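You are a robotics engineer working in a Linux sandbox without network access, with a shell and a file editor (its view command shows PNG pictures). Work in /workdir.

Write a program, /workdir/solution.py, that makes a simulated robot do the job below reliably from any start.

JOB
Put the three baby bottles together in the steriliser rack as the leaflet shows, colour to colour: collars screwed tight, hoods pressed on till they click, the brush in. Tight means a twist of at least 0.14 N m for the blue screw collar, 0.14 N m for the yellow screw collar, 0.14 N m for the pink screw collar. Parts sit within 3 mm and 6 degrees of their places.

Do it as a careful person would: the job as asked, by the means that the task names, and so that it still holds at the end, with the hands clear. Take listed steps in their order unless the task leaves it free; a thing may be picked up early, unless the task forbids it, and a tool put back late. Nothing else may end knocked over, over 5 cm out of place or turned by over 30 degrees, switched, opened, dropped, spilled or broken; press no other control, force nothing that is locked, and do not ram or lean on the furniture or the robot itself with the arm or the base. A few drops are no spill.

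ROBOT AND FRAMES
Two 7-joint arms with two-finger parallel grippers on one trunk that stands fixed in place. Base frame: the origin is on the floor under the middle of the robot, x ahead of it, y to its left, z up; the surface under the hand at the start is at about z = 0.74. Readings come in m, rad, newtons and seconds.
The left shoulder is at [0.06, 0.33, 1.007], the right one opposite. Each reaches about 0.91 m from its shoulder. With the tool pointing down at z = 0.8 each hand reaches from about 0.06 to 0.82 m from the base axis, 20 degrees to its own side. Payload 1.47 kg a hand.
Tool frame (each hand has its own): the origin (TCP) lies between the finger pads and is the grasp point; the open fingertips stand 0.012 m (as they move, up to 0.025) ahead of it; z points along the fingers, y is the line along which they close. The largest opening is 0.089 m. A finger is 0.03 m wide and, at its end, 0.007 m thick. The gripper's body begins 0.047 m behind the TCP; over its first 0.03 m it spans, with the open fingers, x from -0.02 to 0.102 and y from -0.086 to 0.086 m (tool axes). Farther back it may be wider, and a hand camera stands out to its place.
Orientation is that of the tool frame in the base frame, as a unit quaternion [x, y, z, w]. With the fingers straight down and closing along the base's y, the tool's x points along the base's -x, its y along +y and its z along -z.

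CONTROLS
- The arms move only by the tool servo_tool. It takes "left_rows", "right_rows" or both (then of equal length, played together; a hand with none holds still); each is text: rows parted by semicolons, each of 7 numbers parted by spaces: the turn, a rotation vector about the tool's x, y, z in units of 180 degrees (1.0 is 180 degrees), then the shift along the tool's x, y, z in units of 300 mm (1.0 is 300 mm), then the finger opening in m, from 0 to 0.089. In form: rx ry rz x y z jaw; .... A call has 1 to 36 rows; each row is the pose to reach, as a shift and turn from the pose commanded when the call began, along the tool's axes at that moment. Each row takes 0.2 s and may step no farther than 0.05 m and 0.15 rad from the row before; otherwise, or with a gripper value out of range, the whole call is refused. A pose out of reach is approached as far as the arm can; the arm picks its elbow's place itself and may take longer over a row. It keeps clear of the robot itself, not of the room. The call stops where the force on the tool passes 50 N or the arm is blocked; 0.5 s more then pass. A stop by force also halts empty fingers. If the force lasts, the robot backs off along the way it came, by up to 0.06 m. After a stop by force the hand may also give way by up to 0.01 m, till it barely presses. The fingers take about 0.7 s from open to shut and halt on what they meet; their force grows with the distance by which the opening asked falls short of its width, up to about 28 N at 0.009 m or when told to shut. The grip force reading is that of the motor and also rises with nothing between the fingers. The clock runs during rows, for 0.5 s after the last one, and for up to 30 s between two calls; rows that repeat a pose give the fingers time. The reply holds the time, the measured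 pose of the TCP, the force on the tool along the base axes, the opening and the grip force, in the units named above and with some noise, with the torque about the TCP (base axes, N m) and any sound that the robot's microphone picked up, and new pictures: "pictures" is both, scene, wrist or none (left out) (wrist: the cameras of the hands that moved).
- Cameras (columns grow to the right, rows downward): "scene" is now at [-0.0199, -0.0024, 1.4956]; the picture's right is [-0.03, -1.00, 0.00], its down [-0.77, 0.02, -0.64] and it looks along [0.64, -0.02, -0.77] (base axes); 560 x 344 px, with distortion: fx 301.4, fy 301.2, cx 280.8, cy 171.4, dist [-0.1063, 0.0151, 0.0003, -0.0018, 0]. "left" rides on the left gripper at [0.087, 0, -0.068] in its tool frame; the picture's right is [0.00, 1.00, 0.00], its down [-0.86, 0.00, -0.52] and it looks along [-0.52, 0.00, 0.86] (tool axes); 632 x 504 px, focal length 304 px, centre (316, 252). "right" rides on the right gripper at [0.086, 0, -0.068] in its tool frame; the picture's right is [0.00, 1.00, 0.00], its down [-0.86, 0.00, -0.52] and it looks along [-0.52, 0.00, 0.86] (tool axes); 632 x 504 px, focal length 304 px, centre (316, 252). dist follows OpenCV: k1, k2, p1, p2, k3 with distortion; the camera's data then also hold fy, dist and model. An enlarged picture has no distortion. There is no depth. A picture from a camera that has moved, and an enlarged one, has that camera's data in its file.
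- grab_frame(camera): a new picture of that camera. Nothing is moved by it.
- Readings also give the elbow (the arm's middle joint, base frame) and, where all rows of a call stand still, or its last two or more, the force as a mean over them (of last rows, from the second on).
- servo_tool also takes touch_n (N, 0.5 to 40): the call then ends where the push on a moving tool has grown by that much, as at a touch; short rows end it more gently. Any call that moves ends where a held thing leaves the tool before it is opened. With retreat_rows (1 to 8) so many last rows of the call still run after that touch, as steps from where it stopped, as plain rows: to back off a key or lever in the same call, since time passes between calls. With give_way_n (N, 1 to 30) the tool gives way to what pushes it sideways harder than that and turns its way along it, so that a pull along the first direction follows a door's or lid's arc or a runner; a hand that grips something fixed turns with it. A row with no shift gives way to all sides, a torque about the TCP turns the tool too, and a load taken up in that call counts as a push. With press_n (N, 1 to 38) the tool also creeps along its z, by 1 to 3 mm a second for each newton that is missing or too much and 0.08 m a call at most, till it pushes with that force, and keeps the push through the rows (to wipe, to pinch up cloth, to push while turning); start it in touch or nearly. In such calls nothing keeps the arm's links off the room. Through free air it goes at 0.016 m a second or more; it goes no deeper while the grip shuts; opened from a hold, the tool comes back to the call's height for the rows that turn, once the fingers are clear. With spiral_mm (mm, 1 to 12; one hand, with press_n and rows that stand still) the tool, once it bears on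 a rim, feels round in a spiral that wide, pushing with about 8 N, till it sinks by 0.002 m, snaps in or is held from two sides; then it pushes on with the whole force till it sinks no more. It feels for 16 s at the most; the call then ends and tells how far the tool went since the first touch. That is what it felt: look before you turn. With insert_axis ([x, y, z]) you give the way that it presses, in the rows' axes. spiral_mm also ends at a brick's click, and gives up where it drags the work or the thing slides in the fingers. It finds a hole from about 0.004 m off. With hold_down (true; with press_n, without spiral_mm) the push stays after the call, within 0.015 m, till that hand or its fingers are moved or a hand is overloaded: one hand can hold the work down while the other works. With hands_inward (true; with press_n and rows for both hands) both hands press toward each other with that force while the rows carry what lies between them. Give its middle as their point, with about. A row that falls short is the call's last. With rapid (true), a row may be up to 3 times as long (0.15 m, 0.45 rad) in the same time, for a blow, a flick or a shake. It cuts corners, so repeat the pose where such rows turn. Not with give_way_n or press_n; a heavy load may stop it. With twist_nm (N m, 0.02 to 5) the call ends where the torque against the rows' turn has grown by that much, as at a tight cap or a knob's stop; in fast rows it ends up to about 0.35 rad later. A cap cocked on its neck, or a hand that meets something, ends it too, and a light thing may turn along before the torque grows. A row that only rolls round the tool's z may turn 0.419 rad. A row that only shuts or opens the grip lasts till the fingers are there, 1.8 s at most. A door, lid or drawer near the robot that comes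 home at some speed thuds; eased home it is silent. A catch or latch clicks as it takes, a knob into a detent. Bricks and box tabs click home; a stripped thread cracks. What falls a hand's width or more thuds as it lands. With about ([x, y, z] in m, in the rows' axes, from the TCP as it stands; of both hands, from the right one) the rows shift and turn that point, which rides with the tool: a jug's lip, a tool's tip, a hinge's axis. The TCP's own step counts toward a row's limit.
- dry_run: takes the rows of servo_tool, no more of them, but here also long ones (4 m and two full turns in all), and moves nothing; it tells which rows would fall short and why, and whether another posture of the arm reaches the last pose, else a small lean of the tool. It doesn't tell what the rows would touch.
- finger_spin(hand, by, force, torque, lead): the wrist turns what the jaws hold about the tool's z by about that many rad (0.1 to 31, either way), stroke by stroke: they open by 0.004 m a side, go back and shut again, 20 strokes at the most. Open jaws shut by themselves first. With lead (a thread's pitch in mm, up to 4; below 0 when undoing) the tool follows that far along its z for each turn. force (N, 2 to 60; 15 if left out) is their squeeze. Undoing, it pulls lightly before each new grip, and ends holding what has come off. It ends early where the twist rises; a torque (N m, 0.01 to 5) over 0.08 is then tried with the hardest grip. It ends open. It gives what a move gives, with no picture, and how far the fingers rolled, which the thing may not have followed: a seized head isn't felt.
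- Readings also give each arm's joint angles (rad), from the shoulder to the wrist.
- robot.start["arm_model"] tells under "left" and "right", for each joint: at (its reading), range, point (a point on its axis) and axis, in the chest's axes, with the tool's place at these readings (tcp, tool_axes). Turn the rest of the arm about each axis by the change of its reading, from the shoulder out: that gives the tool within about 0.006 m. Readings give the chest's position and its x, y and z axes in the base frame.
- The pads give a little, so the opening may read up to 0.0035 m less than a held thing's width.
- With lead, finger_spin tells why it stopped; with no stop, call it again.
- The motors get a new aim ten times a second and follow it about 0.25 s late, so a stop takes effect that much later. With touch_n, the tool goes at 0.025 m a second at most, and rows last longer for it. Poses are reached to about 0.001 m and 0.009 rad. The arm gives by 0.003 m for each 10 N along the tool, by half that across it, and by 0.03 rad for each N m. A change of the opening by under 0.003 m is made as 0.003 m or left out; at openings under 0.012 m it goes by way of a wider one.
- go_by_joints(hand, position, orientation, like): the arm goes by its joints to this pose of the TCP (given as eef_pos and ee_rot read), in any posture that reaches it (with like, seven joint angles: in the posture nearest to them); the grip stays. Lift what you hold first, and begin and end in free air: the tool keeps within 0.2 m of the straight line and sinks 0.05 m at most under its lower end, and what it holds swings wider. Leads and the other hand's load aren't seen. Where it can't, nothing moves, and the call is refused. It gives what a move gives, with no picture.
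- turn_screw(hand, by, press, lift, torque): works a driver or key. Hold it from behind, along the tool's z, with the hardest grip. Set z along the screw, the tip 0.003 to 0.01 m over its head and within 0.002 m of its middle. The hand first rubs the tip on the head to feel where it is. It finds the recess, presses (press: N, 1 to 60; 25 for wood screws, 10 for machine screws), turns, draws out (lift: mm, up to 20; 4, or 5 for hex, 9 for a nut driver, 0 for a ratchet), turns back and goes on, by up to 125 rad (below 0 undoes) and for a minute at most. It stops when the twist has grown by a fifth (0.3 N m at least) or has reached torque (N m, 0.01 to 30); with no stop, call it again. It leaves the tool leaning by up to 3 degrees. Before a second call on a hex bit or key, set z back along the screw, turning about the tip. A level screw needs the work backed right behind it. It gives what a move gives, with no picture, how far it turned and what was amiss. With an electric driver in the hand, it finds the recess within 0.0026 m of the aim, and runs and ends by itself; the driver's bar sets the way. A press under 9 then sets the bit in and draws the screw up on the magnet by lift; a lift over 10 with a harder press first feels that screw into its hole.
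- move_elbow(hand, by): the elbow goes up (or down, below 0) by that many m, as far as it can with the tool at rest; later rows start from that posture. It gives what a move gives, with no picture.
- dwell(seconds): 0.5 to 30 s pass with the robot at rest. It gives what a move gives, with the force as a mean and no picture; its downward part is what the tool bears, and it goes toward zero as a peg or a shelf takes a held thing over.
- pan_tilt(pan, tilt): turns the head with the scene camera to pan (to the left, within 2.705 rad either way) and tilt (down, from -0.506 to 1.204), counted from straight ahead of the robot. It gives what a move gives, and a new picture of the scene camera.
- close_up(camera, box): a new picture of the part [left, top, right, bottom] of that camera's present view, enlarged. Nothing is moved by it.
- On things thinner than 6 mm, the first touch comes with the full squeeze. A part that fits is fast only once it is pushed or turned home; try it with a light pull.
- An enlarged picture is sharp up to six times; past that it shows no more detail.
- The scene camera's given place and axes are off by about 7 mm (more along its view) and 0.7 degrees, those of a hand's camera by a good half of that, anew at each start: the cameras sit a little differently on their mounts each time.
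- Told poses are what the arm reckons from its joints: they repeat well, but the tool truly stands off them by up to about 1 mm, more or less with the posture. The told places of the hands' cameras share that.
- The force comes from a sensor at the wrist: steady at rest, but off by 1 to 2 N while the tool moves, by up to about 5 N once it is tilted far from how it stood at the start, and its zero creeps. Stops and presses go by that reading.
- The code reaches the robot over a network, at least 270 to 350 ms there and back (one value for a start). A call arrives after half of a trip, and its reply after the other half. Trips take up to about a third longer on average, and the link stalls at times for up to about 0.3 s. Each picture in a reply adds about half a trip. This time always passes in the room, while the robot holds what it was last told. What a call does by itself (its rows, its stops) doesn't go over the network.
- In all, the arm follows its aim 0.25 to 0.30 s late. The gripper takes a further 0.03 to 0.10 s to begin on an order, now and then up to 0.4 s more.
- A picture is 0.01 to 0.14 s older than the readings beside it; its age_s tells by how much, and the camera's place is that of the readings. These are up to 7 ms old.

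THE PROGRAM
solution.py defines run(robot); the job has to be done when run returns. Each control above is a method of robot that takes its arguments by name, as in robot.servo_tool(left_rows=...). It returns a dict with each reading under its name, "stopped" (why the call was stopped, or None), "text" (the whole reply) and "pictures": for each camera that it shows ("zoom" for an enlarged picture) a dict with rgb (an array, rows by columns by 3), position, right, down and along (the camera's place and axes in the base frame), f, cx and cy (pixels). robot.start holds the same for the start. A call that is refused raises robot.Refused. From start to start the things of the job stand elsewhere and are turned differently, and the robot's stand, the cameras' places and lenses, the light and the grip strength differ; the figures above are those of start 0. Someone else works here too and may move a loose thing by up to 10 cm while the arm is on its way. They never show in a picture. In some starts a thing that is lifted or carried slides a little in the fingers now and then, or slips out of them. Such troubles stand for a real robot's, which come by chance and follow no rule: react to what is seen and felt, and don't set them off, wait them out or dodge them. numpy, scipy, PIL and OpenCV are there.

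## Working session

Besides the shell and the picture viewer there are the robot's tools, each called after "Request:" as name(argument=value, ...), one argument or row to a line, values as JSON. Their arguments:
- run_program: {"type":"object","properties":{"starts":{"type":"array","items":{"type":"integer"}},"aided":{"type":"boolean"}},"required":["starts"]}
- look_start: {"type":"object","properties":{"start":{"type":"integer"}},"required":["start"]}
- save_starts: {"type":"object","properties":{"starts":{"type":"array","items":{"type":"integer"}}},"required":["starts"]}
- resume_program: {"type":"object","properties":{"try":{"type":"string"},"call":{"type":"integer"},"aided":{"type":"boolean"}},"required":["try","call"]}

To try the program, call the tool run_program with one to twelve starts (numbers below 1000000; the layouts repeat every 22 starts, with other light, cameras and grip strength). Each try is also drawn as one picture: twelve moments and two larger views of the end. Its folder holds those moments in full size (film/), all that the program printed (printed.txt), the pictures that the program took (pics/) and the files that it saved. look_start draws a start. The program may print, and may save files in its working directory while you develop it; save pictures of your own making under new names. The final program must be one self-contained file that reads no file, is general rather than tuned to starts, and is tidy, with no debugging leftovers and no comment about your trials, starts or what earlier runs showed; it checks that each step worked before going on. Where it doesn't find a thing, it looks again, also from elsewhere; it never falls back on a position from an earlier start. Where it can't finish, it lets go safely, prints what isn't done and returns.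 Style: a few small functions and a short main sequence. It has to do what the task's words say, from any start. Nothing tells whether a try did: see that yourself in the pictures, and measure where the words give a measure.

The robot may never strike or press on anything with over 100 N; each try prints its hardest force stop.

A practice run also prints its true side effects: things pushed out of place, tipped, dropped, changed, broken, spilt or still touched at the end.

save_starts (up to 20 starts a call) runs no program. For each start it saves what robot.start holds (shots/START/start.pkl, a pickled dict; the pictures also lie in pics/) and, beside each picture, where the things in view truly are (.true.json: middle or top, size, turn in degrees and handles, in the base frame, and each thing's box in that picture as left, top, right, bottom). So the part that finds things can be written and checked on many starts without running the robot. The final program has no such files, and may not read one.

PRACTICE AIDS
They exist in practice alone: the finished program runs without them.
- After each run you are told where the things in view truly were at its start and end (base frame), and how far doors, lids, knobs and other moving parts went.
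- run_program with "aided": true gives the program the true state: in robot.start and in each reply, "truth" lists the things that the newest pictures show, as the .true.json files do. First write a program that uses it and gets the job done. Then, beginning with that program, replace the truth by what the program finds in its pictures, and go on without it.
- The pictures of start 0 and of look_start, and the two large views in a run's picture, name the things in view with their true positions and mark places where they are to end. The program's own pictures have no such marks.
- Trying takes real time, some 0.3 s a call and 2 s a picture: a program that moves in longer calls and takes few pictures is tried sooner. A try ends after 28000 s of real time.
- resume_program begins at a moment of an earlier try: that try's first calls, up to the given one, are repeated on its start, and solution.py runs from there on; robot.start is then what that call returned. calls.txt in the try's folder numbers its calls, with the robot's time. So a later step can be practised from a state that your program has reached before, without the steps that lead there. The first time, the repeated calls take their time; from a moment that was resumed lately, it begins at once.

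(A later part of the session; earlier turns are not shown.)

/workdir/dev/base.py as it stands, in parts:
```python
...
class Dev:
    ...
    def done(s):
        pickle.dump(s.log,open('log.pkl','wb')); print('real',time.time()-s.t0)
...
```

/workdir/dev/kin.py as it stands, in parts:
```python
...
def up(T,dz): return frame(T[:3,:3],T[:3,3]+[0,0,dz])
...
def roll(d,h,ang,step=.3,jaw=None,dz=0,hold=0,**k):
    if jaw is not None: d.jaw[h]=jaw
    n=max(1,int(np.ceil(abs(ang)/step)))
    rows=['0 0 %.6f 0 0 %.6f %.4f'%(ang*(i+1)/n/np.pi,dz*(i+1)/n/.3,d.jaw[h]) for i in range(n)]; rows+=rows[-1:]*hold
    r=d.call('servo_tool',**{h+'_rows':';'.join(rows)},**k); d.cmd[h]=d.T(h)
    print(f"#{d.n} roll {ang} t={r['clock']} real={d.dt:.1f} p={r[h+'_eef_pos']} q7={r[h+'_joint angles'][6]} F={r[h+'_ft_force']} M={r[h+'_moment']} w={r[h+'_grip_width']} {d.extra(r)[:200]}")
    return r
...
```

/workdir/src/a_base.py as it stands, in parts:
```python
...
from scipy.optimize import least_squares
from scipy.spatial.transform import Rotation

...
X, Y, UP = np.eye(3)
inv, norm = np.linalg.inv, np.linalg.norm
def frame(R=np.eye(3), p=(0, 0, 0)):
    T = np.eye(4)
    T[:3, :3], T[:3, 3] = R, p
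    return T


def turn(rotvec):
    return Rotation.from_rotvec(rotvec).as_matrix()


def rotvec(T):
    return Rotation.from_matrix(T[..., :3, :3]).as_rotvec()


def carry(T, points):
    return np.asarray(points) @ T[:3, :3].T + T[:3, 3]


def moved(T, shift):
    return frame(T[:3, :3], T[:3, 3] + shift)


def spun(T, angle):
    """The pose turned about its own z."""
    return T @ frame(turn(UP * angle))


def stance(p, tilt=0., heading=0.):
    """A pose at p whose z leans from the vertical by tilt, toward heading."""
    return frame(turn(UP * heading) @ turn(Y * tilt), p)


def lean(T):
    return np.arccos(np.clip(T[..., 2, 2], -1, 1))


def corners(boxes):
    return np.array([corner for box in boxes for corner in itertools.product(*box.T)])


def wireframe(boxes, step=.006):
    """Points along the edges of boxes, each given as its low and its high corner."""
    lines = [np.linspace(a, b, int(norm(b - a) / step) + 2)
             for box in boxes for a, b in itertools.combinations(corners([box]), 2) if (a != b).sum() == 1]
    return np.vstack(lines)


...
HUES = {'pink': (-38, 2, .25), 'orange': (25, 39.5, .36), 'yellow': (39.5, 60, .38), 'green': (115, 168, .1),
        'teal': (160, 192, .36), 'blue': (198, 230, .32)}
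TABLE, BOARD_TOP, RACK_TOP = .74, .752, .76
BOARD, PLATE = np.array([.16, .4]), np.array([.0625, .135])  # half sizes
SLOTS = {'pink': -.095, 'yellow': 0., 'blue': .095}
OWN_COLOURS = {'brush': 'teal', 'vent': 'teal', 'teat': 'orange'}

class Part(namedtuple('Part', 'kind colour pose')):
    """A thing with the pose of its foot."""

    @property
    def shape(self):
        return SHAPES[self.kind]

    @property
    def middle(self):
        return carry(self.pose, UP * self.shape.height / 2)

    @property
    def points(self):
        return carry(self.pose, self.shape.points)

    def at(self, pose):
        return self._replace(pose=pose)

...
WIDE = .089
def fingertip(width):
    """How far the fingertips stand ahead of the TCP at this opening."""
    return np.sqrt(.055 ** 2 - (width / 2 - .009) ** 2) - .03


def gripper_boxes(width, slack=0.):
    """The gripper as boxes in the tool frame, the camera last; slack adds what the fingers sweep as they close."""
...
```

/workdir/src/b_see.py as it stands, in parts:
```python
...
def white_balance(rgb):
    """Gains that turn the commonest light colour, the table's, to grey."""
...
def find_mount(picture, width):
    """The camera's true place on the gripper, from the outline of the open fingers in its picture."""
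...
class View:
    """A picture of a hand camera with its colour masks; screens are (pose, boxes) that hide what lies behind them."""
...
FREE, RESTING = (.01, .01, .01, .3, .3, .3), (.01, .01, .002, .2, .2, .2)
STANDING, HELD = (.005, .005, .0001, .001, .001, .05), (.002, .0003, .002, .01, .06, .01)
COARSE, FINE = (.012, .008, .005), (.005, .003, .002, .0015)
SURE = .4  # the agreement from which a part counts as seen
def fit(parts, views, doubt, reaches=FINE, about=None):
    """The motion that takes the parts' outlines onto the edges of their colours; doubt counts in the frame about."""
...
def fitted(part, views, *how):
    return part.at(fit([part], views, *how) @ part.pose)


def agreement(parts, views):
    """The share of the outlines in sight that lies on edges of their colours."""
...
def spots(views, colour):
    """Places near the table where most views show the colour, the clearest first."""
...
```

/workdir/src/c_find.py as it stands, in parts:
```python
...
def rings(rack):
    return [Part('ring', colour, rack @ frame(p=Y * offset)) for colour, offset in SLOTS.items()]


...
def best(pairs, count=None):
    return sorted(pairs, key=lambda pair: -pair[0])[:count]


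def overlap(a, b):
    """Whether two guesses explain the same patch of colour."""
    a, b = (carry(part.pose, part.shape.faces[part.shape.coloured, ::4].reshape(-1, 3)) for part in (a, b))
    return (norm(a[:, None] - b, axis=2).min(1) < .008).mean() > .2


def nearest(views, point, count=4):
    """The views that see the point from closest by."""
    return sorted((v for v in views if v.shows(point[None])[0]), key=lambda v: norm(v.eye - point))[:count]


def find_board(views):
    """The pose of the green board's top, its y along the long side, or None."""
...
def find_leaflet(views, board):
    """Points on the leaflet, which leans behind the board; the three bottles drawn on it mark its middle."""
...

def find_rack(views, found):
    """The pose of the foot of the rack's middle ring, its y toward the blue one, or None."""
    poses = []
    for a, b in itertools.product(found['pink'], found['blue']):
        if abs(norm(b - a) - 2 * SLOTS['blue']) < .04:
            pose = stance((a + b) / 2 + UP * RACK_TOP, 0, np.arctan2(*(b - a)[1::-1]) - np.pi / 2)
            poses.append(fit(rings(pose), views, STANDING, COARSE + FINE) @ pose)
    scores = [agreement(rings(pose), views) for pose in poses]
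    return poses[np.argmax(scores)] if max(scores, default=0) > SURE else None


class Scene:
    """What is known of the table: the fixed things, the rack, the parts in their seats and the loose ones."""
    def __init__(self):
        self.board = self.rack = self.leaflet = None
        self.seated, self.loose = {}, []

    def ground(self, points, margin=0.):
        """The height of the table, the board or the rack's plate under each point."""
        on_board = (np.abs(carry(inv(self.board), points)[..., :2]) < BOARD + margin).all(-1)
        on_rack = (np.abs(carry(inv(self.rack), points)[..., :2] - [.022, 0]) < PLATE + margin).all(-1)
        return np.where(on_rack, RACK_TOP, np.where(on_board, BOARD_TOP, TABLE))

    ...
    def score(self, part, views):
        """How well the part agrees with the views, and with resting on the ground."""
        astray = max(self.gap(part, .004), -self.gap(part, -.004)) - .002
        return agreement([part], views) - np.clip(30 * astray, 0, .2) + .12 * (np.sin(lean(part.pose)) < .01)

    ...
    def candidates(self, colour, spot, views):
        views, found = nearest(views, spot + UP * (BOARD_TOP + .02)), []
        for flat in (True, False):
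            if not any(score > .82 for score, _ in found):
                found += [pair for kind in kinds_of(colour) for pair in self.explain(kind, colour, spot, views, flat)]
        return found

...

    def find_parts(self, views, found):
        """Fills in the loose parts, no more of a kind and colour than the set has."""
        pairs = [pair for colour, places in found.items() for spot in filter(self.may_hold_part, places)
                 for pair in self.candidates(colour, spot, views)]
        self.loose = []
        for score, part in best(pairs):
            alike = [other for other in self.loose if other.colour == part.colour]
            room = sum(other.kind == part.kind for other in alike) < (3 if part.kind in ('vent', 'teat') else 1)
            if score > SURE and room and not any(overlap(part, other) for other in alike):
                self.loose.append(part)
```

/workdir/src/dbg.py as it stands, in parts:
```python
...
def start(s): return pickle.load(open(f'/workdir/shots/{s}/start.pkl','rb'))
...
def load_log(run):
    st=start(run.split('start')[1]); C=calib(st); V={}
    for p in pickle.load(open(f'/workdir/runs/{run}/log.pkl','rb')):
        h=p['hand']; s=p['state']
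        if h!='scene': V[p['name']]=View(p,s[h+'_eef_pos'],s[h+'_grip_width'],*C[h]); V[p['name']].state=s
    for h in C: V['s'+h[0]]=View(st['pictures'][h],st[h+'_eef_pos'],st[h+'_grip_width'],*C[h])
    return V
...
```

```bash
cd /workdir; for r in 016 017 019; do echo "== $r"; sed -n '/^def run/,$p' runs/${r}_start7/solution.py; done; tail -32 runs/016_start7/printed.txt | cut -c1-260; tail -16 runs/017_start7/printed.txt | cut -c1-330; tail -8 runs/019_start7/printed.txt | cut -c1-330
```

```text
== 016
def run(robot):
    d=mk(robot); Y=np.array([.543,.1028]); h='right'; top=.872; c=[*Y,top+.0]
    R=ori(-8,78,180); H=frame(R,np.array([*Y,.818])-R[:,2]*.004); back=lambda T,s: frame(T[:3,:3],T[:3,3]-T[:3,2]*s)
    S=d.cmd[h].copy()
    d.move('left',d.cmd['left'],jaw=.068)
    goj(d,'left',up(back(H,.09),.04)); print(d.last['left_joint angles'],d.last['left_elbow'])
    d.move('left',back(H,.06),back(H,.03)); d.move('left',H,touch_n=5); d.move('left',H,jaw=0); ys(d)
    d.shot('scene','sc'); d.shot('left','hl'); d.shot('right','hr')
    r=roll(d,h,.6,step=.15,dz=.0004,twist_nm=.2); ys(d)
    for i in range(7):
        roll(d,h,0,jaw=.062); roll(d,h,-1.3,step=.41); roll(d,h,0,jaw=0)
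        r=roll(d,h,1.3,step=.13,dz=.0006,twist_nm=.1); ys(d)
        if r['stopped']: break
    for i in range(6):
        r=roll(d,h,.05,hold=2); ys(d); print(r['left_moment'],r['left_ft_force'])
        if abs(r['right_moment'][2])>.25: break
    d.done()
== 017
def run(robot):
    d=mk(robot); Y=np.array([.543,.1028]); h='right'; top=.872; c=[*Y,top+.0]
    for i in range(7):
        roll(d,h,0,jaw=.062); roll(d,h,-1.5,step=.41); roll(d,h,0,jaw=0)
        r=roll(d,h,1.5,step=.13,dz=.0007,twist_nm=.06); ys(d)
        if r['stopped']: break
    for i in range(10):
        r=roll(d,h,.05,hold=2); ys(d); print(r['left_moment'],r['left_ft_force'])
        if abs(r['right_moment'][2])>.25: break
    d.shot('left','hl')
    d.done()
== 019
def run(robot):
    d=mk(robot); Y=np.array([.5436,.103]); h='right'; R=ori(180)
    d.move(h,d.cmd[h],jaw=.066); d.move(h,frame(R,[*Y,.965])); d.move(h,d.cmd[h],jaw=0.016); d.shot('left','h0')
    d.move(h,frame(R,[*Y,.94]),touch_n=3); ys(d)
    for f in (10,14,18,22,26,30):
        r=roll(d,h,0,press_n=f,hold=5); ys(d)
        if 'click' in r['text']: print(r['text'][-300:]); break
    d.shot('left','h3'); d.move(h,frame(R,[*Y,1.0])); d.shot('left','h4'); ys(d)
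    d.done()
#28 roll 0 t=149.6 real=5.7 p=[0.5429, 0.1027, 0.8879] q7=0.113 F=[-0.1, 0.0, 0.0] M=[0.0, -0.04, 0.0] w=0.0529 
#29 roll 1.3 t=152.5 real=9.6 p=[0.5427, 0.1034, 0.8874] q7=1.326 F=[0.4, 1.0, 0.0] M=[0.01, 0.01, 0.01] w=0.0529 
      [('bottle', [0.544, 0.103, 0.816], 31.0, 0), ('collar', [0.544, 0.102, 0.877], 38.0, 0), ('rack', [0.566, 0.103, 0.77], -90.0, 0)]
#30 roll 0 t=153.7 real=3.3 p=[0.543, 0.1029, 0.8874] q7=1.325 F=[0.1, -0.2, -0.3] M=[0.02, 0.0, 0.0] w=0.0616 
#31 roll -1.3 t=155.4 real=4.5 p=[0.5429, 0.1027, 0.8876] q7=0.115 F=[-0.2, -0.3, -0.1] M=[0.06, -0.04, 0.0] w=0.0616 
#32 roll 0 t=157.4 real=5.2 p=[0.543, 0.1027, 0.8879] q7=0.115 F=[-0.1, -0.3, 0.1] M=[0.06, -0.02, 0.0] w=0.0526 
#33 roll 1.3 t=160.2 real=14.0 p=[0.5427, 0.1031, 0.8874] q7=1.325 F=[0.3, 2.1, 0.2] M=[0.07, -0.04, 0.01] w=0.0526 
      [('bottle', [0.544, 0.103, 0.816], 31.0, 0), ('collar', [0.544, 0.102, 0.876], -36.0, 0), ('rack', [0.566, 0.103, 0.77], -90.0, 0)]
#34 roll 0 t=161.5 real=4.8 p=[0.5429, 0.103, 0.8872] q7=1.328 F=[-0.1, -0.1, 0.0] M=[0.01, -0.01, 0.0] w=0.0623 
#35 roll -1.3 t=163.2 real=4.7 p=[0.5433, 0.1028, 0.8873] q7=0.112 F=[-0.2, -0.1, 0.0] M=[0.03, -0.04, 0.0] w=0.0623 
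#36 roll 0 t=164.9 real=5.0 p=[0.5432, 0.1028, 0.8875] q7=0.115 F=[-0.1, -0.1, -0.1] M=[0.02, -0.02, 0.01] w=0.0529 
#37 roll 1.3 t=167.8 real=11.1 p=[0.543, 0.1032, 0.8869] q7=1.332 F=[0.4, 1.1, -0.1] M=[0.01, 0.0, 0.01] w=0.0529 
      [('bottle', [0.544, 0.103, 0.816], 31.0, 0), ('collar', [0.544, 0.102, 0.875], -111.0, 0), ('rack', [0.566, 0.103, 0.77], -90.0, 0)]
#38 roll 0.05 t=169.2 real=6.4 p=[0.5431, 0.1034, 0.8869] q7=1.375 F=[0.3, 1.0, -0.2] M=[0.01, 0.01, 0.02] w=0.0529 
      [('bottle', [0.544, 0.103, 0.816], 31.0, 0), ('collar', [0.544, 0.103, 0.875], -113.0, 0), ('rack', [0.566, 0.103, 0.77], -90.0, 0)]
[0.02, -0.08, -0.02] [-0.7, -1.3, 0.2]
#39 roll 0.05 t=170.7 real=6.1 p=[0.543, 0.103, 0.8869] q7=1.419 F=[0.4, 2.4, 0.0] M=[0.06, -0.02, 0.02] w=0.0529 
      [('bottle', [0.544, 0.103, 0.816], 31.0, 0), ('collar', [0.544, 0.102, 0.875], -116.0, 0), ('rack', [0.566, 0.103, 0.77], -90.0, 0)]
[0.1, -0.08, -0.02] [-0.7, -2.1, 0.6]
#40 roll 0.05 t=172.1 real=5.8 p=[0.5431, 0.1034, 0.8869] q7=1.468 F=[0.5, 1.8, 0.1] M=[0.03, 0.0, 0.02] w=0.0529 
      [('bottle', [0.544, 0.103, 0.816], 31.0, 0), ('collar', [0.544, 0.103, 0.875], -119.0, 0), ('rack', [0.566, 0.103, 0.77], -90.0, 0)]
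[0.04, -0.07, -0.02] [-1.0, -1.5, 0.6]
#41 roll 0.05 t=173.6 real=5.7 p=[0.543, 0.1031, 0.8869] q7=1.51 F=[0.6, 2.4, -0.2] M=[0.04, -0.02, 0.02] w=0.0529 
      [('bottle', [0.544, 0.103, 0.816], 31.0, 0), ('collar', [0.544, 0.102, 0.875], -122.0, 0), ('rack', [0.566, 0.103, 0.77], -90.0, 0)]
[0.11, -0.09, -0.02] [-1.0, -2.1, 0.7]
#42 roll 0.05 t=175.0 real=8.3 p=[0.5431, 0.1033, 0.8868] q7=1.56 F=[0.5, 2.5, 0.0] M=[0.06, 0.0, 0.03] w=0.0529 
      [('bottle', [0.544, 0.103, 0.816], 31.0, 0), ('collar', [0.544, 0.102, 0.875], -125.0, 0), ('rack', [0.566, 0.103, 0.77], -90.0, 0)]
[0.08, -0.1, -0.01] [-1.0, -2.2, 0.5]
#43 roll 0.05 t=176.5 real=8.5 p=[0.5432, 0.1034, 0.8868] q7=1.604 F=[0.1, 1.6, 0.0] M=[-0.03, -0.03, 0.01] w=0.0529 
      [('bottle', [0.544, 0.103, 0.816], 31.0, 0), ('collar', [0.544, 0.102, 0.875], -127.0, 0), ('rack', [0.566, 0.103, 0.77], -90.0, 0)]
[0.05, -0.11, -0.01] [-0.9, -1.9, 0.3]
real 323.13403606414795
#12 roll 0.05 t=199.2 real=6.2 p=[0.5429, 0.1034, 0.8847] q7=1.0 F=[0.1, 0.0, -0.3] M=[-0.02, -0.03, 0.17] w=0.0518 
      [('bottle', [0.544, 0.103, 0.816], 30.0, 0), ('collar', [0.544, 0.103, 0.874], 98.0, 0)]
[-0.06, -0.08, -0.17] [-0.1, 0.4, 0.0]
#13 roll 0.05 t=200.7 real=6.3 p=[0.543, 0.1034, 0.8847] q7=1.042 F=[0.2, -0.1, 0.0] M=[0.01, 0.02, 0.15] w=0.0518 
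      [('bottle', [0.544, 0.103, 0.816], 30.0, 0), ('collar', [0.544, 0.103, 0.874], 96.0, 0)]
[-0.06, -0.08, -0.16] [0.0, 0.2, -0.1]
#14 roll 0.05 t=202.1 real=6.6 p=[0.543, 0.1034, 0.8847] q7=1.087 F=[-0.2, 0.0, 0.1] M=[0.01, -0.03, 0.22] w=0.0518 
      [('bottle', [0.544, 0.103, 0.816], 30.0, 0), ('collar', [0.544, 0.103, 0.874], 93.0, 0)]
[-0.06, -0.07, -0.21] [0.0, 0.2, 0.0]
#15 roll 0.05 t=203.6 real=10.0 p=[0.543, 0.1035, 0.8847] q7=1.136 F=[0.2, 0.1, 0.1] M=[-0.02, 0.02, 0.2] w=0.0518 
      [('bottle', [0.544, 0.103, 0.816], 30.0, 0), ('collar', [0.544, 0.103, 0.874], 90.0, 0)]
[-0.04, -0.07, -0.2] [0.0, 0.3, 0.1]
#16 roll 0.05 t=205.0 real=9.5 p=[0.543, 0.1035, 0.8846] q7=1.18 F=[-0.2, 0.0, 0.1] M=[-0.03, -0.06, 0.27] w=0.0518 
      [('bottle', [0.544, 0.103, 0.816], 30.0, 0), ('collar', [0.544, 0.103, 0.874], 87.0, 0)]
[-0.06, -0.07, -0.27] [-0.1, 0.3, 0.0]
real 158.6369526386261
      [('bottle', [0.545, 0.104, 0.816], 31.0, 0), ('collar', [0.545, 0.104, 0.874], 88.0, 1), ('hood', [0.545, 0.104, 0.904], 116.0, 1), ('rack', [0.566, 0.103, 0.77], -90.0, 0)]
#10 roll 0 t=255.8 real=5.5 p=[0.5448, 0.1041, 0.9498] q7=0.771 F=[-5.6, -4.0, 25.7] M=[-0.21, 0.11, -0.01] w=0.0173 
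      [('bottle', [0.545, 0.104, 0.816], 31.0, 1), ('collar', [0.545, 0.104, 0.874], 88.0, 1), ('hood', [0.546, 0.104, 0.904], 116.0, 1), ('rack', [0.566, 0.103, 0.77], -90.0, 0)]
#11 roll 0 t=257.9 real=7.1 p=[0.545, 0.1043, 0.9499] q7=0.773 F=[-5.8, -4.9, 30.2] M=[-0.28, 0.13, -0.01] w=0.0173 
      [('bottle', [0.545, 0.104, 0.816], 31.0, 1), ('collar', [0.545, 0.104, 0.874], 88.0, 1), ('hood', [0.546, 0.104, 0.904], 116.0, 1), ('rack', [0.566, 0.103, 0.77], -90.0, 0)]
#13 right t=260.2 real=6.3 p=[0.5429, 0.101, 0.9749] err=[-0.7  2.  25.1] [-0.46 -0.92  0.34] F=[0.0, 0.0, -0.1] M=[-0.02, -0.01, 0.0] w=0.0166 g=0.1 stop=True stopped in row 2 (right hand): the held thing left the tool; the commanded pose is now the measured one
      [('bottle', [0.544, 0.103, 0.816], 31.0, 0), ('collar', [0.544, 0.103, 0.874], 88.0, 0), ('hood', [0.544, 0.103, 0.904], 115.0, 0), ('rack', [0.566, 0.103, 0.77], -90.0, 0)]
real 61.14041805267334
```

```bash
cd /workdir; cat > src/d_arms.py <<'E'
# ---------------------------------------------------------------- the arms

class Trouble(Exception):
    """A step did not go as planned."""


class Arm:
    """The kinematics of one arm, for many postures at once."""

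    def __init__(self, start, name):
        model, chest = start['arm_model'][name], frame(np.transpose(start['chest axes']), start['chest position'])
        self.zero, self.limits = np.array(model['at']), np.transpose(model['range'])
        self.pivots, axes = carry(chest, model['point']), model['axis'] @ chest[:3, :3].T
        self.axes = axes / norm(axes, axis=1, keepdims=True)
        self.tool = chest @ frame(Rotation.from_matrix(np.transpose(model['tool_axes'])).as_matrix(), model['tcp'])
        self.shoulder, self.side = self.pivots[0], np.sign(self.pivots[0, 1])

    def forward(self, joints):
        """The tool's poses, and a point on each joint's axis with its direction."""
        T, pivots, axes = np.tile(np.eye(4), (len(joints), 1, 1)), [], []
        for pivot, axis, angle in zip(self.pivots, self.axes, (joints - self.zero).T):
            pivots.append(T[:, :3, :3] @ pivot + T[:, :3, 3])
            axes.append(T[:, :3, :3] @ axis)
            T[:, :3, :3] = T[:, :3, :3] @ turn(axis * angle[:, None])
            T[:, :3, 3] = pivots[-1] - T[:, :3, :3] @ pivot
        return T @ self.tool, np.stack(pivots, 1), np.stack(axes, 1)

    def solve(self, goals, joints=None, rounds=30):
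        """Postures with the elbow up for the goals, and whether each reaches its goal well within the limits."""
        if joints is None:
            way = goals[:, :3, 3] - .25 * goals[:, :3, 2] - self.shoulder
            joints = np.array([0, .2, 0, 1.8, 0, 1.2, 0]) + np.outer(np.arctan2(way[:, 1], way[:, 0]), np.eye(7)[0]) * self.axes[0, 2]
        for left in range(rounds, 0, -1):
            tools, pivots, axes = self.forward(joints)
            error = np.c_[4 * (goals - tools)[:, :3, 3], rotvec(goals @ tools.transpose(0, 2, 1) * 1)]
            jacobian = np.dstack([4 * np.cross(axes, tools[:, None, :3, 3] - pivots), axes]).transpose(0, 2, 1)
            pull = -joints * np.eye(7)[2] * .3 * (left > 6)
            weights = np.linalg.solve(jacobian @ jacobian.transpose(0, 2, 1) + .003 * np.eye(6),
                                      error[..., None] - jacobian @ pull[..., None])
            step = pull + (jacobian * weights).sum(1)
            joints = joints + step / np.maximum(1, 2 * np.abs(step).max(1, keepdims=True))
            joints[:, 6] = (joints[:, 6] + np.pi) % (2 * np.pi) - np.pi
            joints[:, :6] = np.clip(joints[:, :6], self.limits[0, :6] + .15, self.limits[1, :6] - .15)
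        return joints, (norm(error, axis=1) < .006) & (np.abs(joints[:, 6]) < self.limits[1, 6] - .5)

    def links(self, joints):
        """Balls (x, y, z, radius) that cover the arm from the shoulder to the wrist."""
        tools, pivots, _ = self.forward(joints)
        flange, back = pivots[:, 6], -tools[:, :3, 2]
        centres = np.concatenate([np.linspace(pivots[:, 1], pivots[:, 3], 4, axis=1)[:, 1:],
                                  np.linspace(pivots[:, 3], pivots[:, 4], 6, axis=1)[:, 1:],
                                  np.stack([flange + .09 * back, flange + .04 * back], 1)], 1)
        return np.dstack([centres, 0 * centres[..., 0] + [.08, .08, .085, .09, .08, .07, .065, .07, .06, .05]])
E
sed -i 's/rotvec(goals @ tools.transpose(0, 2, 1) \* 1)/rotvec(goals[:, :3, :3] @ tools[:, :3, :3].transpose(0, 2, 1))/' src/d_arms.py
src/py <<'E'
st=start(0)
for h in('left','right'):
    a=Arm(st,h); print(a.axes[0],a.side)
    rng=np.random.default_rng(0); n=1500
    G=np.array([stance([rng.uniform(.35,.85),a.side*rng.uniform(-.2,.5),rng.uniform(.78,1)],np.pi-rng.uniform(0,1.6),rng.uniform(0,6.3))@frame(turn(UP*rng.uniform(0,6.3))) for _ in range(n)])
    for r in (15,20,30,60):
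        t=time.time(); q,ok=a.solve(G,rounds=r); print(r,ok.mean(),time.time()-t)
    best_=ok.copy()
    for k in range(6):
        q0=np.tile([0,.2,0,1.8,0,1.2,0.],(n,1))+rng.normal(size=(n,7))*[.5,.2,0,.2,1,.7,2]; q2,ok2=a.solve(G,q0,40); best_|=ok2&(np.abs(q2[:,2])<.5)&(np.abs(q2[:,4])<2)
    print(best_.mean(), np.percentile(q[ok],[0,5,50,95,100],axis=0))
E
```

```text
[ 0.  0. -1.] 1.0
15 0.532 0.12366414070129395
20 0.5313333333333333 0.16348814964294434
30 0.5266666666666666 0.24467992782592773
60 0.5266666666666666 0.487994909286499
0.5506666666666666 [[-1.112  -0.7057 -1.2982  0.3575 -2.9043 -1.4701 -2.5539]
 [-0.4237 -0.3016 -0.0003  0.7468 -1.7478 -0.1177 -2.165 ]
 [ 0.2975  0.5038 -0.      1.7887  0.0079  1.0904 -0.0846]
 [ 1.0061  1.149   0.0005  2.728   1.6893  2.0247  2.1813]
 [ 1.3203  1.6551  1.3315  2.9911  2.8868  2.4622  2.5503]]
[0. 0. 1.] -1.0
15 0.5286666666666666 0.12181234359741211
20 0.5226666666666666 0.16338634490966797
30 0.5206666666666667 0.24399566650390625
60 0.522 0.49065470695495605
0.5406666666666666 [[-1.1245 -1.0824 -1.1113  0.3854 -2.9043 -1.5081 -2.5344]
 [-0.4375 -0.333  -0.0004  0.849  -1.7044 -0.0575 -2.243 ]
 [ 0.2726  0.5273  0.      1.8031  0.0028  1.109   0.0361]
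 [ 1.0138  1.0957  0.0005  2.6859  1.7892  1.9527  2.2792]
 [ 1.619   1.6762  1.5443  3.0091  2.8104  2.5158  2.5427]]
```

```bash
cd /workdir; python3 - <<'E'
p='src/d_arms.py'; s=open(p).read()
s=s.replace('''    def solve(self, goals, joints=None, rounds=30):
        """Postures with the elbow up for the goals, and whether each reaches its goal well within the limits."""
        if joints is None:
            way = goals[:, :3, 3] - .25 * goals[:, :3, 2] - self.shoulder
            joints = np.array([0, .2, 0, 1.8, 0, 1.2, 0]) + np.outer(np.arctan2(way[:, 1], way[:, 0]), np.eye(7)[0]) * self.axes[0, 2]
        for left in range(rounds, 0, -1):
''','''    def solve(self, goals):
        """Postures with the elbow up for the goals, and whether each reaches its goal well within the limits."""
        way = goals[:, :3, 3] - .25 * goals[:, :3, 2] - self.shoulder
        joints = np.tile([0, .2, 0, 1.8, 0, 1.2, 0], (len(goals), 1))
        joints[:, 0] = np.arctan2(way[:, 1], way[:, 0]) * self.axes[0, 2]
        for left in range(16, 0, -1):
''')
s=s.replace('''        return joints, (norm(error, axis=1) < .006) & (np.abs(joints[:, 6]) < self.limits[1, 6] - .5)
''','''        return joints, (norm(error, axis=1) < .008) & (np.abs(joints[:, 4::2]) < 2.4).all(1) & (joints[:, 3] > .62)
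''')
s+='''
    def body(self, tool, joints, width):
        """Balls that cover the arm and its gripper."""
        return np.vstack([self.links(joints[None])[0], balls(carry(tool, wireframe(gripper_boxes(width), .01)), .002)])


def steps(start, goals, stride, swing):
    """Poses from start through the goals, no farther apart than stride and swing."""
    path = []
    for a, b in zip([start, *goals], goals):
        spin, shift = rotvec(inv(a) @ b), (b - a)[:3, 3]
        count = int(max(norm(shift) / stride, norm(spin) / swing)) + 1
        path += [moved(a @ frame(turn(spin * share)), shift * share) for share in np.arange(1, count + 1) / count]
    return path


def close(a, b, distance, angle):
    return norm((a - b)[:3, 3]) < distance and norm(rotvec(inv(a) @ b)) < angle


class Hand(Arm):
    """An arm with its gripper and camera. aim is the commanded pose; held is the gripped part, in the tool frame."""

    def __init__(self, rig, name):
        super().__init__(rig.state, name)
        self.rig, self.name, self.jaw, self.held = rig, name, WIDE, None
        self.aim, self.rest = self.pose, pointing([.28, .38 * self.side, 1.06])
        picture = rig.state['pictures'][name]
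        self.mount, self.gains = find_mount(picture, self.width), white_balance(picture['rgb'])

    def read(self, key):
        return np.array(self.rig.state[f'{self.name}_{key}'])

    pose = property(lambda self: frame(Rotation.from_quat(self.read('ee_rot')).as_matrix(), self.read('eef_pos')))
    joints = property(lambda self: self.read('joint angles'))
    width = property(lambda self: float(self.read('grip_width')))
    other = property(lambda self: self.rig.hands[self is self.rig.hands[0]])

    def posture(self, goal):
        return self.solve(goal[None])[0][0]

    def route(self, goal):
        """Poses on the straight line to the goal, turning the way that the joints allow."""
        joints = np.linspace(self.joints, self.posture(goal), 40)
        turned = norm(Rotation.from_matrix((lambda R: R[:-1].transpose(0, 2, 1) @ R[1:])(self.forward(joints)[0][:, :3, :3])).as_rotvec(), axis=1).max() * 39
        count = int(max(turned / .135, norm((goal - self.aim)[:3, 3]) / .04)) + 2
        path = self.forward(np.linspace(joints[0], joints[-1], count))[0]
        path[:, :3, 3] = np.linspace(self.aim[:3, 3], goal[:3, 3], count)
        path[0], path[-1] = self.aim, goal
        return path

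    def move(self, *goals, **options):
        return self.rig.play({self: goals}, **options)

    def grip(self, jaw):
        self.jaw = jaw
        self.move(self.aim)

    def swing(self, goal):
        """Goes to the goal by the joints, in the planned posture."""
        try:
            self.rig.call('go_by_joints', hand=self.name, position=goal[:3, 3].tolist(), like=self.posture(goal).tolist(),
                          orientation=Rotation.from_matrix(goal[:3, :3]).as_quat().tolist())
        except self.rig.robot.Refused:
            raise Trouble(f'the {self.name} arm finds no way') from None
        self.aim = self.pose

    def view(self):
        """The picture that came with the last move."""
        return View(self.rig.state['pictures'][self.name], self.read('eef_pos'), self.width, self.mount, self.gains)


class Rig:
    """The robot with its two hands, its latest readings and the number of snaps that it has heard."""

    def __init__(self, robot):
        self.robot, self.state, self.snaps = robot, robot.start, 0
        self.hands = Hand(self, 'left'), Hand(self, 'right')

    def call(self, control, **arguments):
        self.state = getattr(self.robot, control)(**arguments)
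        self.snaps += 'snap' in self.state['text'].partition('heard')[2]

    def play(self, goals, look=False, wait=0, stride=.048, swing=.148, **limits):
        """Takes each hand through its goals. Tells whether one of the limits stopped it; any other stop is a trouble."""
        paths = {hand: steps(hand.aim, poses, stride, swing) for hand, poses in goals.items()}
        count = max(map(len, paths.values())) + wait + look
        paths = {hand: np.array(path + path[-1:] * (count - len(path))) for hand, path in paths.items()}
        while count:
            turned = np.max([norm(rotvec(inv(hand.aim) @ path), axis=1) for hand, path in paths.items()], 0)
            n = min(36, count, *np.flatnonzero(turned > 3))
            rows = {f'{hand.name}_rows': ';'.join(' '.join(f'{v:.6f}' for v in [*rotvec(T) / np.pi, *T[:3, 3] / .3, hand.jaw])
                                                  for T in inv(hand.aim) @ path[:n]) for hand, path in paths.items()}
            self.call('servo_tool', pictures='wrist' if look and n == count else 'none', **rows, **limits)
            stopped = self.state['stopped']
            for hand, path in paths.items():
                hand.aim = path[n - 1] if not stopped and close(hand.pose, path[n - 1], .0012, .015) else hand.pose
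            if stopped and (not limits or 'left the tool' in stopped):
                raise Trouble(stopped)
            if stopped or any(not close(hand.aim, path[n - 1], .03, .3) for hand, path in paths.items()):
                return bool(stopped)
            paths, count = {hand: path[n:] for hand, path in paths.items()}, count - n
        return False
'''
s=s.replace('''        joints = np.linspace(self.joints, self.posture(goal), 40)
        turned = norm(Rotation.from_matrix((lambda R: R[:-1].transpose(0, 2, 1) @ R[1:])(self.forward(joints)[0][:, :3, :3])).as_rotvec(), axis=1).max() * 39
        count = int(max(turned / .135, norm((goal - self.aim)[:3, 3]) / .04)) + 2
        path = self.forward(np.linspace(joints[0], joints[-1], count))[0]
''','''        ends = self.joints, self.posture(goal)
        path = self.forward(np.linspace(*ends, 21))[0]
        turned = 20 * norm(rotvec(inv(path[:-1]) @ path[1:]), axis=1).max()
        count = int(max(turned / .135, norm((goal - self.aim)[:3, 3]) / .042)) + 2
        path = self.forward(np.linspace(*ends, count))[0]
''')
open(p,'w').write(s)

p='src/a_base.py'; s=open(p).read()
s=s.replace('''def lean(T):''','''def pointing(p, yaw=0., pitch=0.):
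    """A tool pose at p that points down with the camera ahead, pitched forward and then yawed by so many degrees."""
    return stance(p, np.radians(-pitch), np.radians(yaw)) @ frame(np.diag([1, -1, -1]))


def backed(T, distance):
    return moved(T, -T[:3, 2] * distance)


def lean(T):''')
s=s.replace('''def corners(boxes):''','''def balls(points, radius):
    return np.c_[points, np.full(len(points), radius)]


def corners(boxes):''')
s=s.replace('''    def at(self, pose):''','''    @property
    def name(self):
        return self.kind if self.kind in OWN_COLOURS else f'{self.colour} {self.kind}'

    @property
    def box(self):
        r = self.shape.radius
        return np.array([[[-r, -r, 0], [r, r, self.shape.height]]])

    def at(self, pose):''')
s=s.replace('''

class Part(namedtuple''','''# The leaflet's steps, and the height of each part's foot over the rack's plate once a step is done.
JOBS = [('brush', 'socket')] + list(itertools.product(['bottle', 'vent', 'teat', 'collar', 'screwing', 'hood', 'pressing'],
                                                      ['yellow', 'pink', 'blue']))
SEATS = {'brush': 0, 'bottle': 0, 'vent': .0535, 'teat': .116, 'collar': .1055, 'hood': .1235}
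THREAD, PITCH = .006, .003


class Part(namedtuple''')
open(p,'w').write(s)

p='src/c_find.py'; s=open(p).read()
s=s.replace('''        self.seated, self.loose = {}, []
''','''        self.done, self.loose = set(), []

    def seat(self, kind, slot):
        """The part in its place in the rack."""
        place = [0, SLOTS[slot], SEATS[kind]] if slot in SLOTS else SOCKET
        sunk = THREAD if kind == 'collar' and ('screwing', slot) in self.done else 0
        return Part(kind, OWN_COLOURS.get(kind, slot), self.rack @ frame(p=place - UP * sunk))

    def stack(self, slot):
        """The ring or the socket, and the parts in it from the bottom up."""
        base = [ring for ring in rings(self.rack) if ring.colour == slot] or [Part('socket', None, self.rack @ frame(p=SOCKET))]
        return base + [self.seat(kind, slot) for kind in SEATS if (kind, slot) in self.done]

    def things(self, part=None):
        """Everything that stands on the table, apart from the part: what it is stacked with, and the rest."""
        pegs = [Part('peg', None, self.board @ frame(p=place)) for place in PEGS]
        own = [thing for slot in (*SLOTS, 'socket') for thing in self.stack(slot)]
        rest = [thing for thing in self.loose + pegs]
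        if part is None:
            return [], own + rest
        near = [norm((thing.middle - part.middle)[:2]) < .02 for thing in own]
        rest += [thing for thing, is_near in zip(own, near) if not is_near]
        own = [thing for thing, is_near in zip(own, near) if is_near]
        return [[thing for thing in group if not same(thing, part)] for group in (own, rest)]
''')
i=s.index('    def find_parts(')
s=s[:i]+'''    def wanted(self, part):
        """How many parts like this one have yet to be seated."""
        return sum(job[0] == part.kind and job not in self.done and self.seat(*job).colour == part.colour for job in JOBS)

    def find_parts(self, views, found):
        """Finds the loose parts anew; those that still lie as they did need no search."""
        pairs = []
        for part in self.loose:
            near = nearest(views, part.middle)
            part = fitted(part, near, STANDING if part.flat else FREE)
            pairs.append((self.score(part, near), part))
        kept = [part for score, part in pairs if score > .65]
        for colour, places in found.items():
            for spot in filter(self.may_hold_part, places):
                if all(norm((part.points - spot)[:, :2], axis=1).min() > .015 for part in kept if part.colour == colour):
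                    pairs += self.candidates(colour, spot, views)
        self.loose = []
        for score, part in best(pairs):
            alike = [other for other in self.loose if other.colour == part.colour]
            room = sum(other.kind == part.kind for other in alike) < self.wanted(part)
            if score > SURE and room and not any(overlap(part, other) for other in alike):
                self.loose.append(part)

    def check_stacks(self, views):
        """Takes back the steps whose parts are no longer on top of their stacks."""
        for slot in (*SLOTS, 'socket'):
            for part in self.stack(slot)[:0:-1]:
                near = nearest(views, part.middle)
                if len(near) < 2 or agreement([fitted(part, near, SEATED)], near) > .2:
                    break
                self.done -= {job for job in JOBS[JOBS.index((part.kind, slot)):] if job[1] == slot}

    def update(self, views):
        """Takes in a survey of the table; tells whether the board and the rack were found."""
        if self.board is None:
            self.board = find_board(views)
        found = {colour: spots(views, colour) for colour in HUES if colour != 'green'}
        rack = find_rack(views, found, self.rack)
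        if self.board is None or rack is None:
            return False
        self.rack, self.leaflet = rack, find_leaflet(views, self.board)
        self.check_stacks(views)
        self.find_parts(views, found)
        return True
'''
s=s.replace('''def find_rack(views, found):
    """The pose of the foot of the rack's middle ring, its y toward the blue one, or None."""
    poses = []
    for a, b in itertools.product(found['pink'], found['blue']):
        if abs(norm(b - a) - 2 * SLOTS['blue']) < .04:
            pose = stance((a + b) / 2 + UP * RACK_TOP, 0, np.arctan2(*(b - a)[1::-1]) - np.pi / 2)
            poses.append(fit(rings(pose), views, STANDING, COARSE + FINE) @ pose)
    scores = [agreement(rings(pose), views) for pose in poses]
    return poses[np.argmax(scores)] if max(scores, default=0) > SURE else None
''','''def find_rack(views, found, last):
    """The pose of the foot of the rack's middle ring, its y toward the blue one, or None."""
    poses = [stance((a + b) / 2 + UP * RACK_TOP, 0, np.arctan2(*(b - a)[1::-1]) - np.pi / 2)
             for a, b in itertools.product(found['pink'], found['blue']) if abs(norm(b - a) - 2 * SLOTS['blue']) < .04]
    poses = [fit(rings(pose), views, STANDING, COARSE + FINE) @ pose for pose in poses + [last] if pose is not None]
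    for score, pose in best([(agreement(rings(pose), views), pose) for pose in poses], 1):
        if score > .25:
            return stance([*pose[:2, 3], RACK_TOP], 0, rotvec(pose)[2])
''')
s=s.replace("+ .12 * (np.sin(lean(part.pose)) < .01)","+ .12 * part.flat")
s=s.replace('''def overlap(a, b):''','''def same(a, b):
    return a.kind == b.kind and norm(a.middle - b.middle) < .012


def overlap(a, b):''')
open(p,'w').write(s)

p='src/a_base.py'; s=open(p).read()
s=s.replace('''    @property
    def box(self):''','''    @property
    def flat(self):
        return np.sin(lean(self.pose)) < .01

    @property
    def box(self):''')
s=s.replace("SLOTS = {'pink'","PEGS, WALL = [[-.105, y, 0] for y in (.201, .273, .345)], .6  # from the board's middle\nSOCKET = np.array([.06, -.0475, 0])  # from the rack's middle ring, like the slots\nSLOTS = {'pink'")
open(p,'w').write(s)
p='src/b_see.py'; s=open(p).read()
s=s.replace("STANDING, HELD = (.005, .005, .0001, .001, .001, .05), (.002, .0003, .002, .01, .06, .01)\n",
"STANDING, SEATED = (.005, .005, .0001, .0002, .0002, .05), (.002, .002, .002, .02, .02, .02)\nHELD = (.001, .0001, .001, .003, .03, .003)\n")
open(p,'w').write(s)
E
cat > src/e_plan.py <<'E'
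# ---------------------------------------------------------------- planning

# Where each kind can be gripped, in mm: the width there, the height on its axis, how far the fingertips pass that
# point and how far a slanted finger keeps toward the top; then a cost for the less secure places.
HOLDS = {'brush': [(22, 92, 14, 0, 0), (16, 55, 10, 0, .3)],
         'bottle': [(55, 72, 15, 0, 0), (40, 105, 7, 0, .8), (55, 25, 12, 0, .3)],
         'vent': [(40, 60.5, 4.5, 0, 0), (17, 72.5, 5, 11, .5)],
         'teat': [(29, 14, 5, 11, 0), (11, 37, 5, 0, 1)],
         'collar': [(52, 13, 9, 0, 0), (52, 16, 6, 0, .3)],
         'hood': [(49, 15, 10, 0, 0), (49, 19, 6, 0, .3)]}
STEADYING, TURNING, PRESSING = [(55, height, 18, 0, 0) for height in (58, 66, 74)], [(52, 13, 9, 0, 0)], [(0, 43, 0, 0, 0)]
GAP, SPINS = .005, np.arange(24) * np.pi / 12
Grasp = namedtuple('Grasp', 'pose width cost')
Way = namedtuple('Way', 'cost hand grasp tool joints')


def clearance(tools, boxes, obstacles):
    """For each tool pose, the distance from the boxes to the nearest of the balls, up to 3 cm."""
    least = np.full(len(tools), .03)
    obstacles = obstacles[norm(obstacles[:, :3] - tools[:, :3, 3].mean(0), axis=1) < .45 + np.ptp(tools[:, :3, 3], axis=0).sum() / 2]
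    local, reach = (obstacles[:, :3] - tools[:, None, :3, 3]) @ tools[:, :3, :3], obstacles[:, 3:] + .03
    i, j = np.nonzero(((local > boxes[:, 0].min(0) - reach) & (local < boxes[:, 1].max(0) + reach)).all(2))
    out = np.maximum(boxes[:, 0] - local[i, j, None], local[i, j, None] - boxes[:, 1])
    np.minimum.at(least, i, (norm(np.maximum(out, 0), axis=2) + np.minimum(out.max(2), 0)).min(1) - obstacles[j, 3])
    return least


def sweep(width, gap):
    """The space that the gripper needs to come up to a part and close on it."""
    return gripper_boxes(width, gap) - [[0, 0, .08], [0, 0, 0]]


def cloud(parts):
    return balls(np.vstack([np.zeros((0, 3))] + [part.points for part in parts]), 0)


def grasps(part, holds=None, slants=range(0, 181, 15)):
    """The tool poses in the part's frame that close on it at the holds, slanted from its axis by so many degrees."""
    found, own = [], cloud([part.at(np.eye(4))])
    for (*lengths, cost), slant, flip in itertools.product(holds or HOLDS[part.kind], slants, (0, np.pi)):
        width, height, depth, aside = np.divide(lengths, 1000)
        pose = pointing(UP * height, 0, slant) @ frame(p=[aside * np.sin(np.radians(slant)), 0, depth - fingertip(width)])
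        if (slant % 180 or not flip) and clearance(spun(pose, flip)[None], sweep(width, 0), own)[0] > -.0015:
            found.append(Grasp(spun(pose, flip), width, cost))
    return found


def surroundings(scene, things):
    """Balls that stand for the things, the leaflet, the edges of the board and the rack, and the robot's trunk."""
    edge = wireframe([np.array([[*-BOARD, -.001], [*BOARD, 0]]), np.array([[*-PLATE, -.001], [*PLATE, 0]])][:1])
    plate = wireframe([np.array([[*-PLATE, -.001], [*PLATE, 0]])]) + X * .022
    return np.vstack([cloud(things), balls(scene.leaflet, .008), balls(carry(scene.board, edge[edge[:, 2] == 0]), 0),
                      balls(carry(scene.rack, plate[plate[:, 2] == 0]), 0), balls(np.linspace(UP * .7, UP * 1.6, 10), .15)])


def room(scene, tools, boxes, obstacles):
    """The clearance of the boxes at each tool pose from the obstacles, the ground and the wall."""
    points = corners(boxes) @ tools[:, :3, :3].transpose(0, 2, 1) + tools[:, None, :3, 3]
    least = np.minimum(points[..., 2] - scene.ground(points), WALL - carry(inv(scene.board), points)[..., 1]).min(1)
    if (least > 0).any():
        least[least > 0] = np.minimum(least[least > 0], clearance(tools[least > 0], boxes, obstacles))
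    return least


def arm_is_clear(scene, hand, joints, obstacles):
    links = hand.links(joints)
    gaps = np.minimum(links[..., 2] - BOARD_TOP, WALL - carry(inv(scene.board), links[..., :3])[..., 1])
    for radius in np.unique(obstacles[:, 3]):
        gaps = np.minimum(gaps, KDTree(obstacles[obstacles[:, 3] == radius, :3]).query(links[..., :3], distance_upper_bound=.3)[0] - radius)
    return (gaps > links[..., 3]).all(1)


def ways(scene, hand, part, options, beside=None, twisting=False):
    """For each grasp and each spin about the part's axis, the way for the hand to hold the part where it is.

    Ways that are blocked or out of reach cost infinity. beside is the other arm's body, if that isn't at rest.
    """
    own, rest = scene.things(part)
    if beside is None:
        beside = hand.other.body(hand.other.rest, hand.other.posture(hand.other.rest), WIDE)
    obstacles, own = np.vstack([surroundings(scene, rest), beside]), cloud(own)
    tools = np.array([spun(part.pose, spin) for spin in SPINS]) @ np.array([grasp.pose for grasp in options])[:, None]
    rooms = np.array([room(scene, row, sweep(grasp.width, GAP), obstacles)
                      - (clearance(row, sweep(grasp.width, GAP), own) < -.001) for grasp, row in zip(options, tools)])
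    if twisting:
        rooms = np.min([np.roll(rooms, shift, 1) for shift in (-1, 0, 1)], 0)
    costs, joints, free = np.full(rooms.shape, np.inf), np.zeros((*rooms.shape, 7)), (rooms > .001) & (lean(tools) < 1.7)
    if free.any():
        joints[free], reached = hand.solve(tools[free])
        reached &= hand.solve(np.array([moved(backed(tool, .06), UP * .07) for tool in tools[free]]))[1]
        reached &= arm_is_clear(scene, hand, joints[free], obstacles)
        costs[free] = np.where(reached, 0, np.inf)
    costs += lean(tools) ** 2 + 2 * np.clip(1 - rooms / .012, 0, 1) ** 2 + [[grasp.cost] for grasp in options]
    costs += .08 * (joints[..., 4::2] ** 2).sum(-1) + .08 * np.abs(joints - hand.joints).max(-1) + 2 * np.maximum(1 - joints[..., 3], 0)
    return [[Way(cost, hand, grasp, *way) for cost, *way in zip(*row)] for grasp, *row in zip(options, costs, tools, joints)]


def cheapest(options):
    return min(options, key=lambda way: way.cost)


def plan_move(scene, hand, part, goal, options, beside=None):
    """The cheapest ways for the hand to take the part and to hold it at the goal with one and the same grasp."""
    takes = [cheapest(row) for row in ways(scene, hand, part, options, beside)]
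    takes = [take for take in takes if take.cost < np.inf]
    if not takes:
        return np.inf, None, None
    puts = map(cheapest, ways(scene, hand, goal, [take.grasp for take in takes], twisting=goal.kind in TWISTS))
    return min(((take.cost + put.cost, take, put) for take, put in zip(takes, puts)), key=lambda plan: plan[0])


def plan_handover(scene, rig, part, seat):
    """The way to take a part by its lower end, and the pose in the air where the other hand can take it over."""
    plans = []
    for giver, tilt, heading in itertools.product(rig.hands, (90, 60), (90, 120)):
        meeting = part.at(stance([.48, .06 * giver.side, 1.], np.radians(tilt), np.radians(-heading * giver.side)))
        cost, take, give = plan_move(scene, giver, part, meeting, grasps(part, slants=range(90, 181, 15)))
        if cost < np.inf:
            beside = giver.body(give.tool, give.joints, take.grasp.width)
            cost += plan_move(scene, giver.other, meeting, seat, grasps(part, slants=range(0, 61, 15)), beside)[0]
        plans.append((cost, take, meeting))
    return min(plans, key=lambda plan: plan[0])


def plan_screwing(scene, rig, slot):
    """The way to steady the bottle, the way to grip its collar with the other hand, and the angle of a stroke."""
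    bottle, collar, plans = scene.seat('bottle', slot), scene.seat('collar', slot), []
    for holder in rig.hands:
        holds = [way for row in ways(scene, holder, bottle, grasps(bottle, STEADYING, (72, 80, 88))) for way in row]
        for hold in sorted((way for way in holds if way.cost < np.inf), key=lambda way: way.cost)[:8]:
            beside = holder.body(hold.tool, hold.joints, hold.grasp.width)
            turns = ways(scene, holder.other, collar, grasps(collar, TURNING, [0]), beside)[0]
            for start, count in itertools.product(range(len(SPINS)), (3, 4, 5, 6, 7)):
                cost = hold.cost + max(turns[start - i].cost for i in range(count + 1)) + 8 / count
                plans.append((cost, hold, turns[start], SPINS[count]))
    return min(plans, key=lambda plan: plan[0], default=(np.inf, None, None, 0))
E
sed -i 's/^from scipy.spatial.transform import Rotation/from scipy.spatial import KDTree\nfrom scipy.spatial.transform import Rotation/' src/a_base.py
sed -i 's/src\/\[a-d\]_\*.py/src\/[a-z]_*.py/' src/py
cat >> src/dbg.py <<'E'
class FakeRobot:
    def __init__(s,n): s.start=start(n)
E
cat > /tmp/t_mk.py <<'E'
for s in SS:
    V=list(load_log(f'008_start{s}').values()); sc=Scene(); sc.update(V)
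    pickle.dump((sc.board,sc.rack,sc.leaflet,[tuple(p) for p in sc.loose]),open(f'/workdir/dev/scene{s}.pkl','wb')); print(s,len(sc.loose))
E
(echo "SS=SURVEYS[:6]"; cat /tmp/t_mk.py) | OMP_NUM_THREADS=1 src/py > /tmp/o1 2>&1 & (echo "SS=SURVEYS[6:]"; cat /tmp/t_mk.py) | OMP_NUM_THREADS=1 src/py > /tmp/o2 2>&1; wait; cat /tmp/o1 /tmp/o2
src/py <<'E'
for k in HOLDS:
    G=grasps(Part(k,None,np.eye(4)))
    for w,c in sorted({(g.width,g.cost) for g in G}): print(k,w,c,[int(round(180-np.degrees(lean(g.pose)))) for g in G if (g.width,g.cost)==(w,c)])
print(len(grasps(Part('bottle',None,np.eye(4)),STEADYING,(72,80,88))),len(grasps(Part('hood',None,np.eye(4)),PRESSING,[0])))
E
```

```text
0 16
1 16
2 16
3 16
5 16
10 16
12 16
13 16
15 16
18 16
19 16
21 16
brush 0.016 0.3 [60, 60, 75, 75, 90, 90, 105, 105, 120, 120, 135, 135]
brush 0.022 0 [0, 15, 15, 30, 30, 45, 45, 60, 60, 75, 75, 90, 90, 105, 105, 120, 120, 135, 135]
bottle 0.04 0.8 [0, 15, 15, 30, 30, 45, 45, 60, 60]
bottle 0.055 0 [0, 15, 15, 30, 30, 45, 45, 60, 60, 75, 75, 90, 90, 105, 105]
bottle 0.055 0.3 [60, 60, 75, 75, 90, 90, 105, 105, 120, 120, 180]
vent 0.017 0.5 [0, 15, 15, 30, 30, 45, 45, 60, 60, 75, 75, 90, 90, 105, 105]
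vent 0.04 0 [0, 15, 15, 30, 30, 45, 45, 60, 60, 75, 75, 90, 90, 105, 105, 120, 120, 135, 135, 150, 150, 165, 165, 180]
teat 0.011 1 [0, 15, 15, 30, 30, 45, 45]
teat 0.029 0 [0, 15, 15, 30, 30, 45, 45, 60, 60, 75, 75, 90, 90, 105, 105]
collar 0.052 0 [0, 15, 15, 30, 30, 45, 45, 60, 60, 75, 75, 90, 90, 105, 105, 120, 120, 135, 135, 150, 150, 165, 165, 180]
collar 0.052 0.3 [0, 15, 15, 30, 30, 45, 45, 60, 60, 75, 75, 90, 90, 105, 105, 120, 120, 135, 135, 150, 150, 165, 165, 180]
hood 0.049 0 [0, 15, 15, 30, 30, 45, 45, 60, 60, 75, 75, 90, 90, 105, 105, 120, 120, 135, 135, 150, 150, 165, 165, 180]
hood 0.049 0.3 [0, 15, 15, 30, 30, 45, 45, 60, 60, 75, 75, 90, 90, 105, 105, 120, 120, 135, 135, 150, 150, 165, 165, 180]
16 1
```

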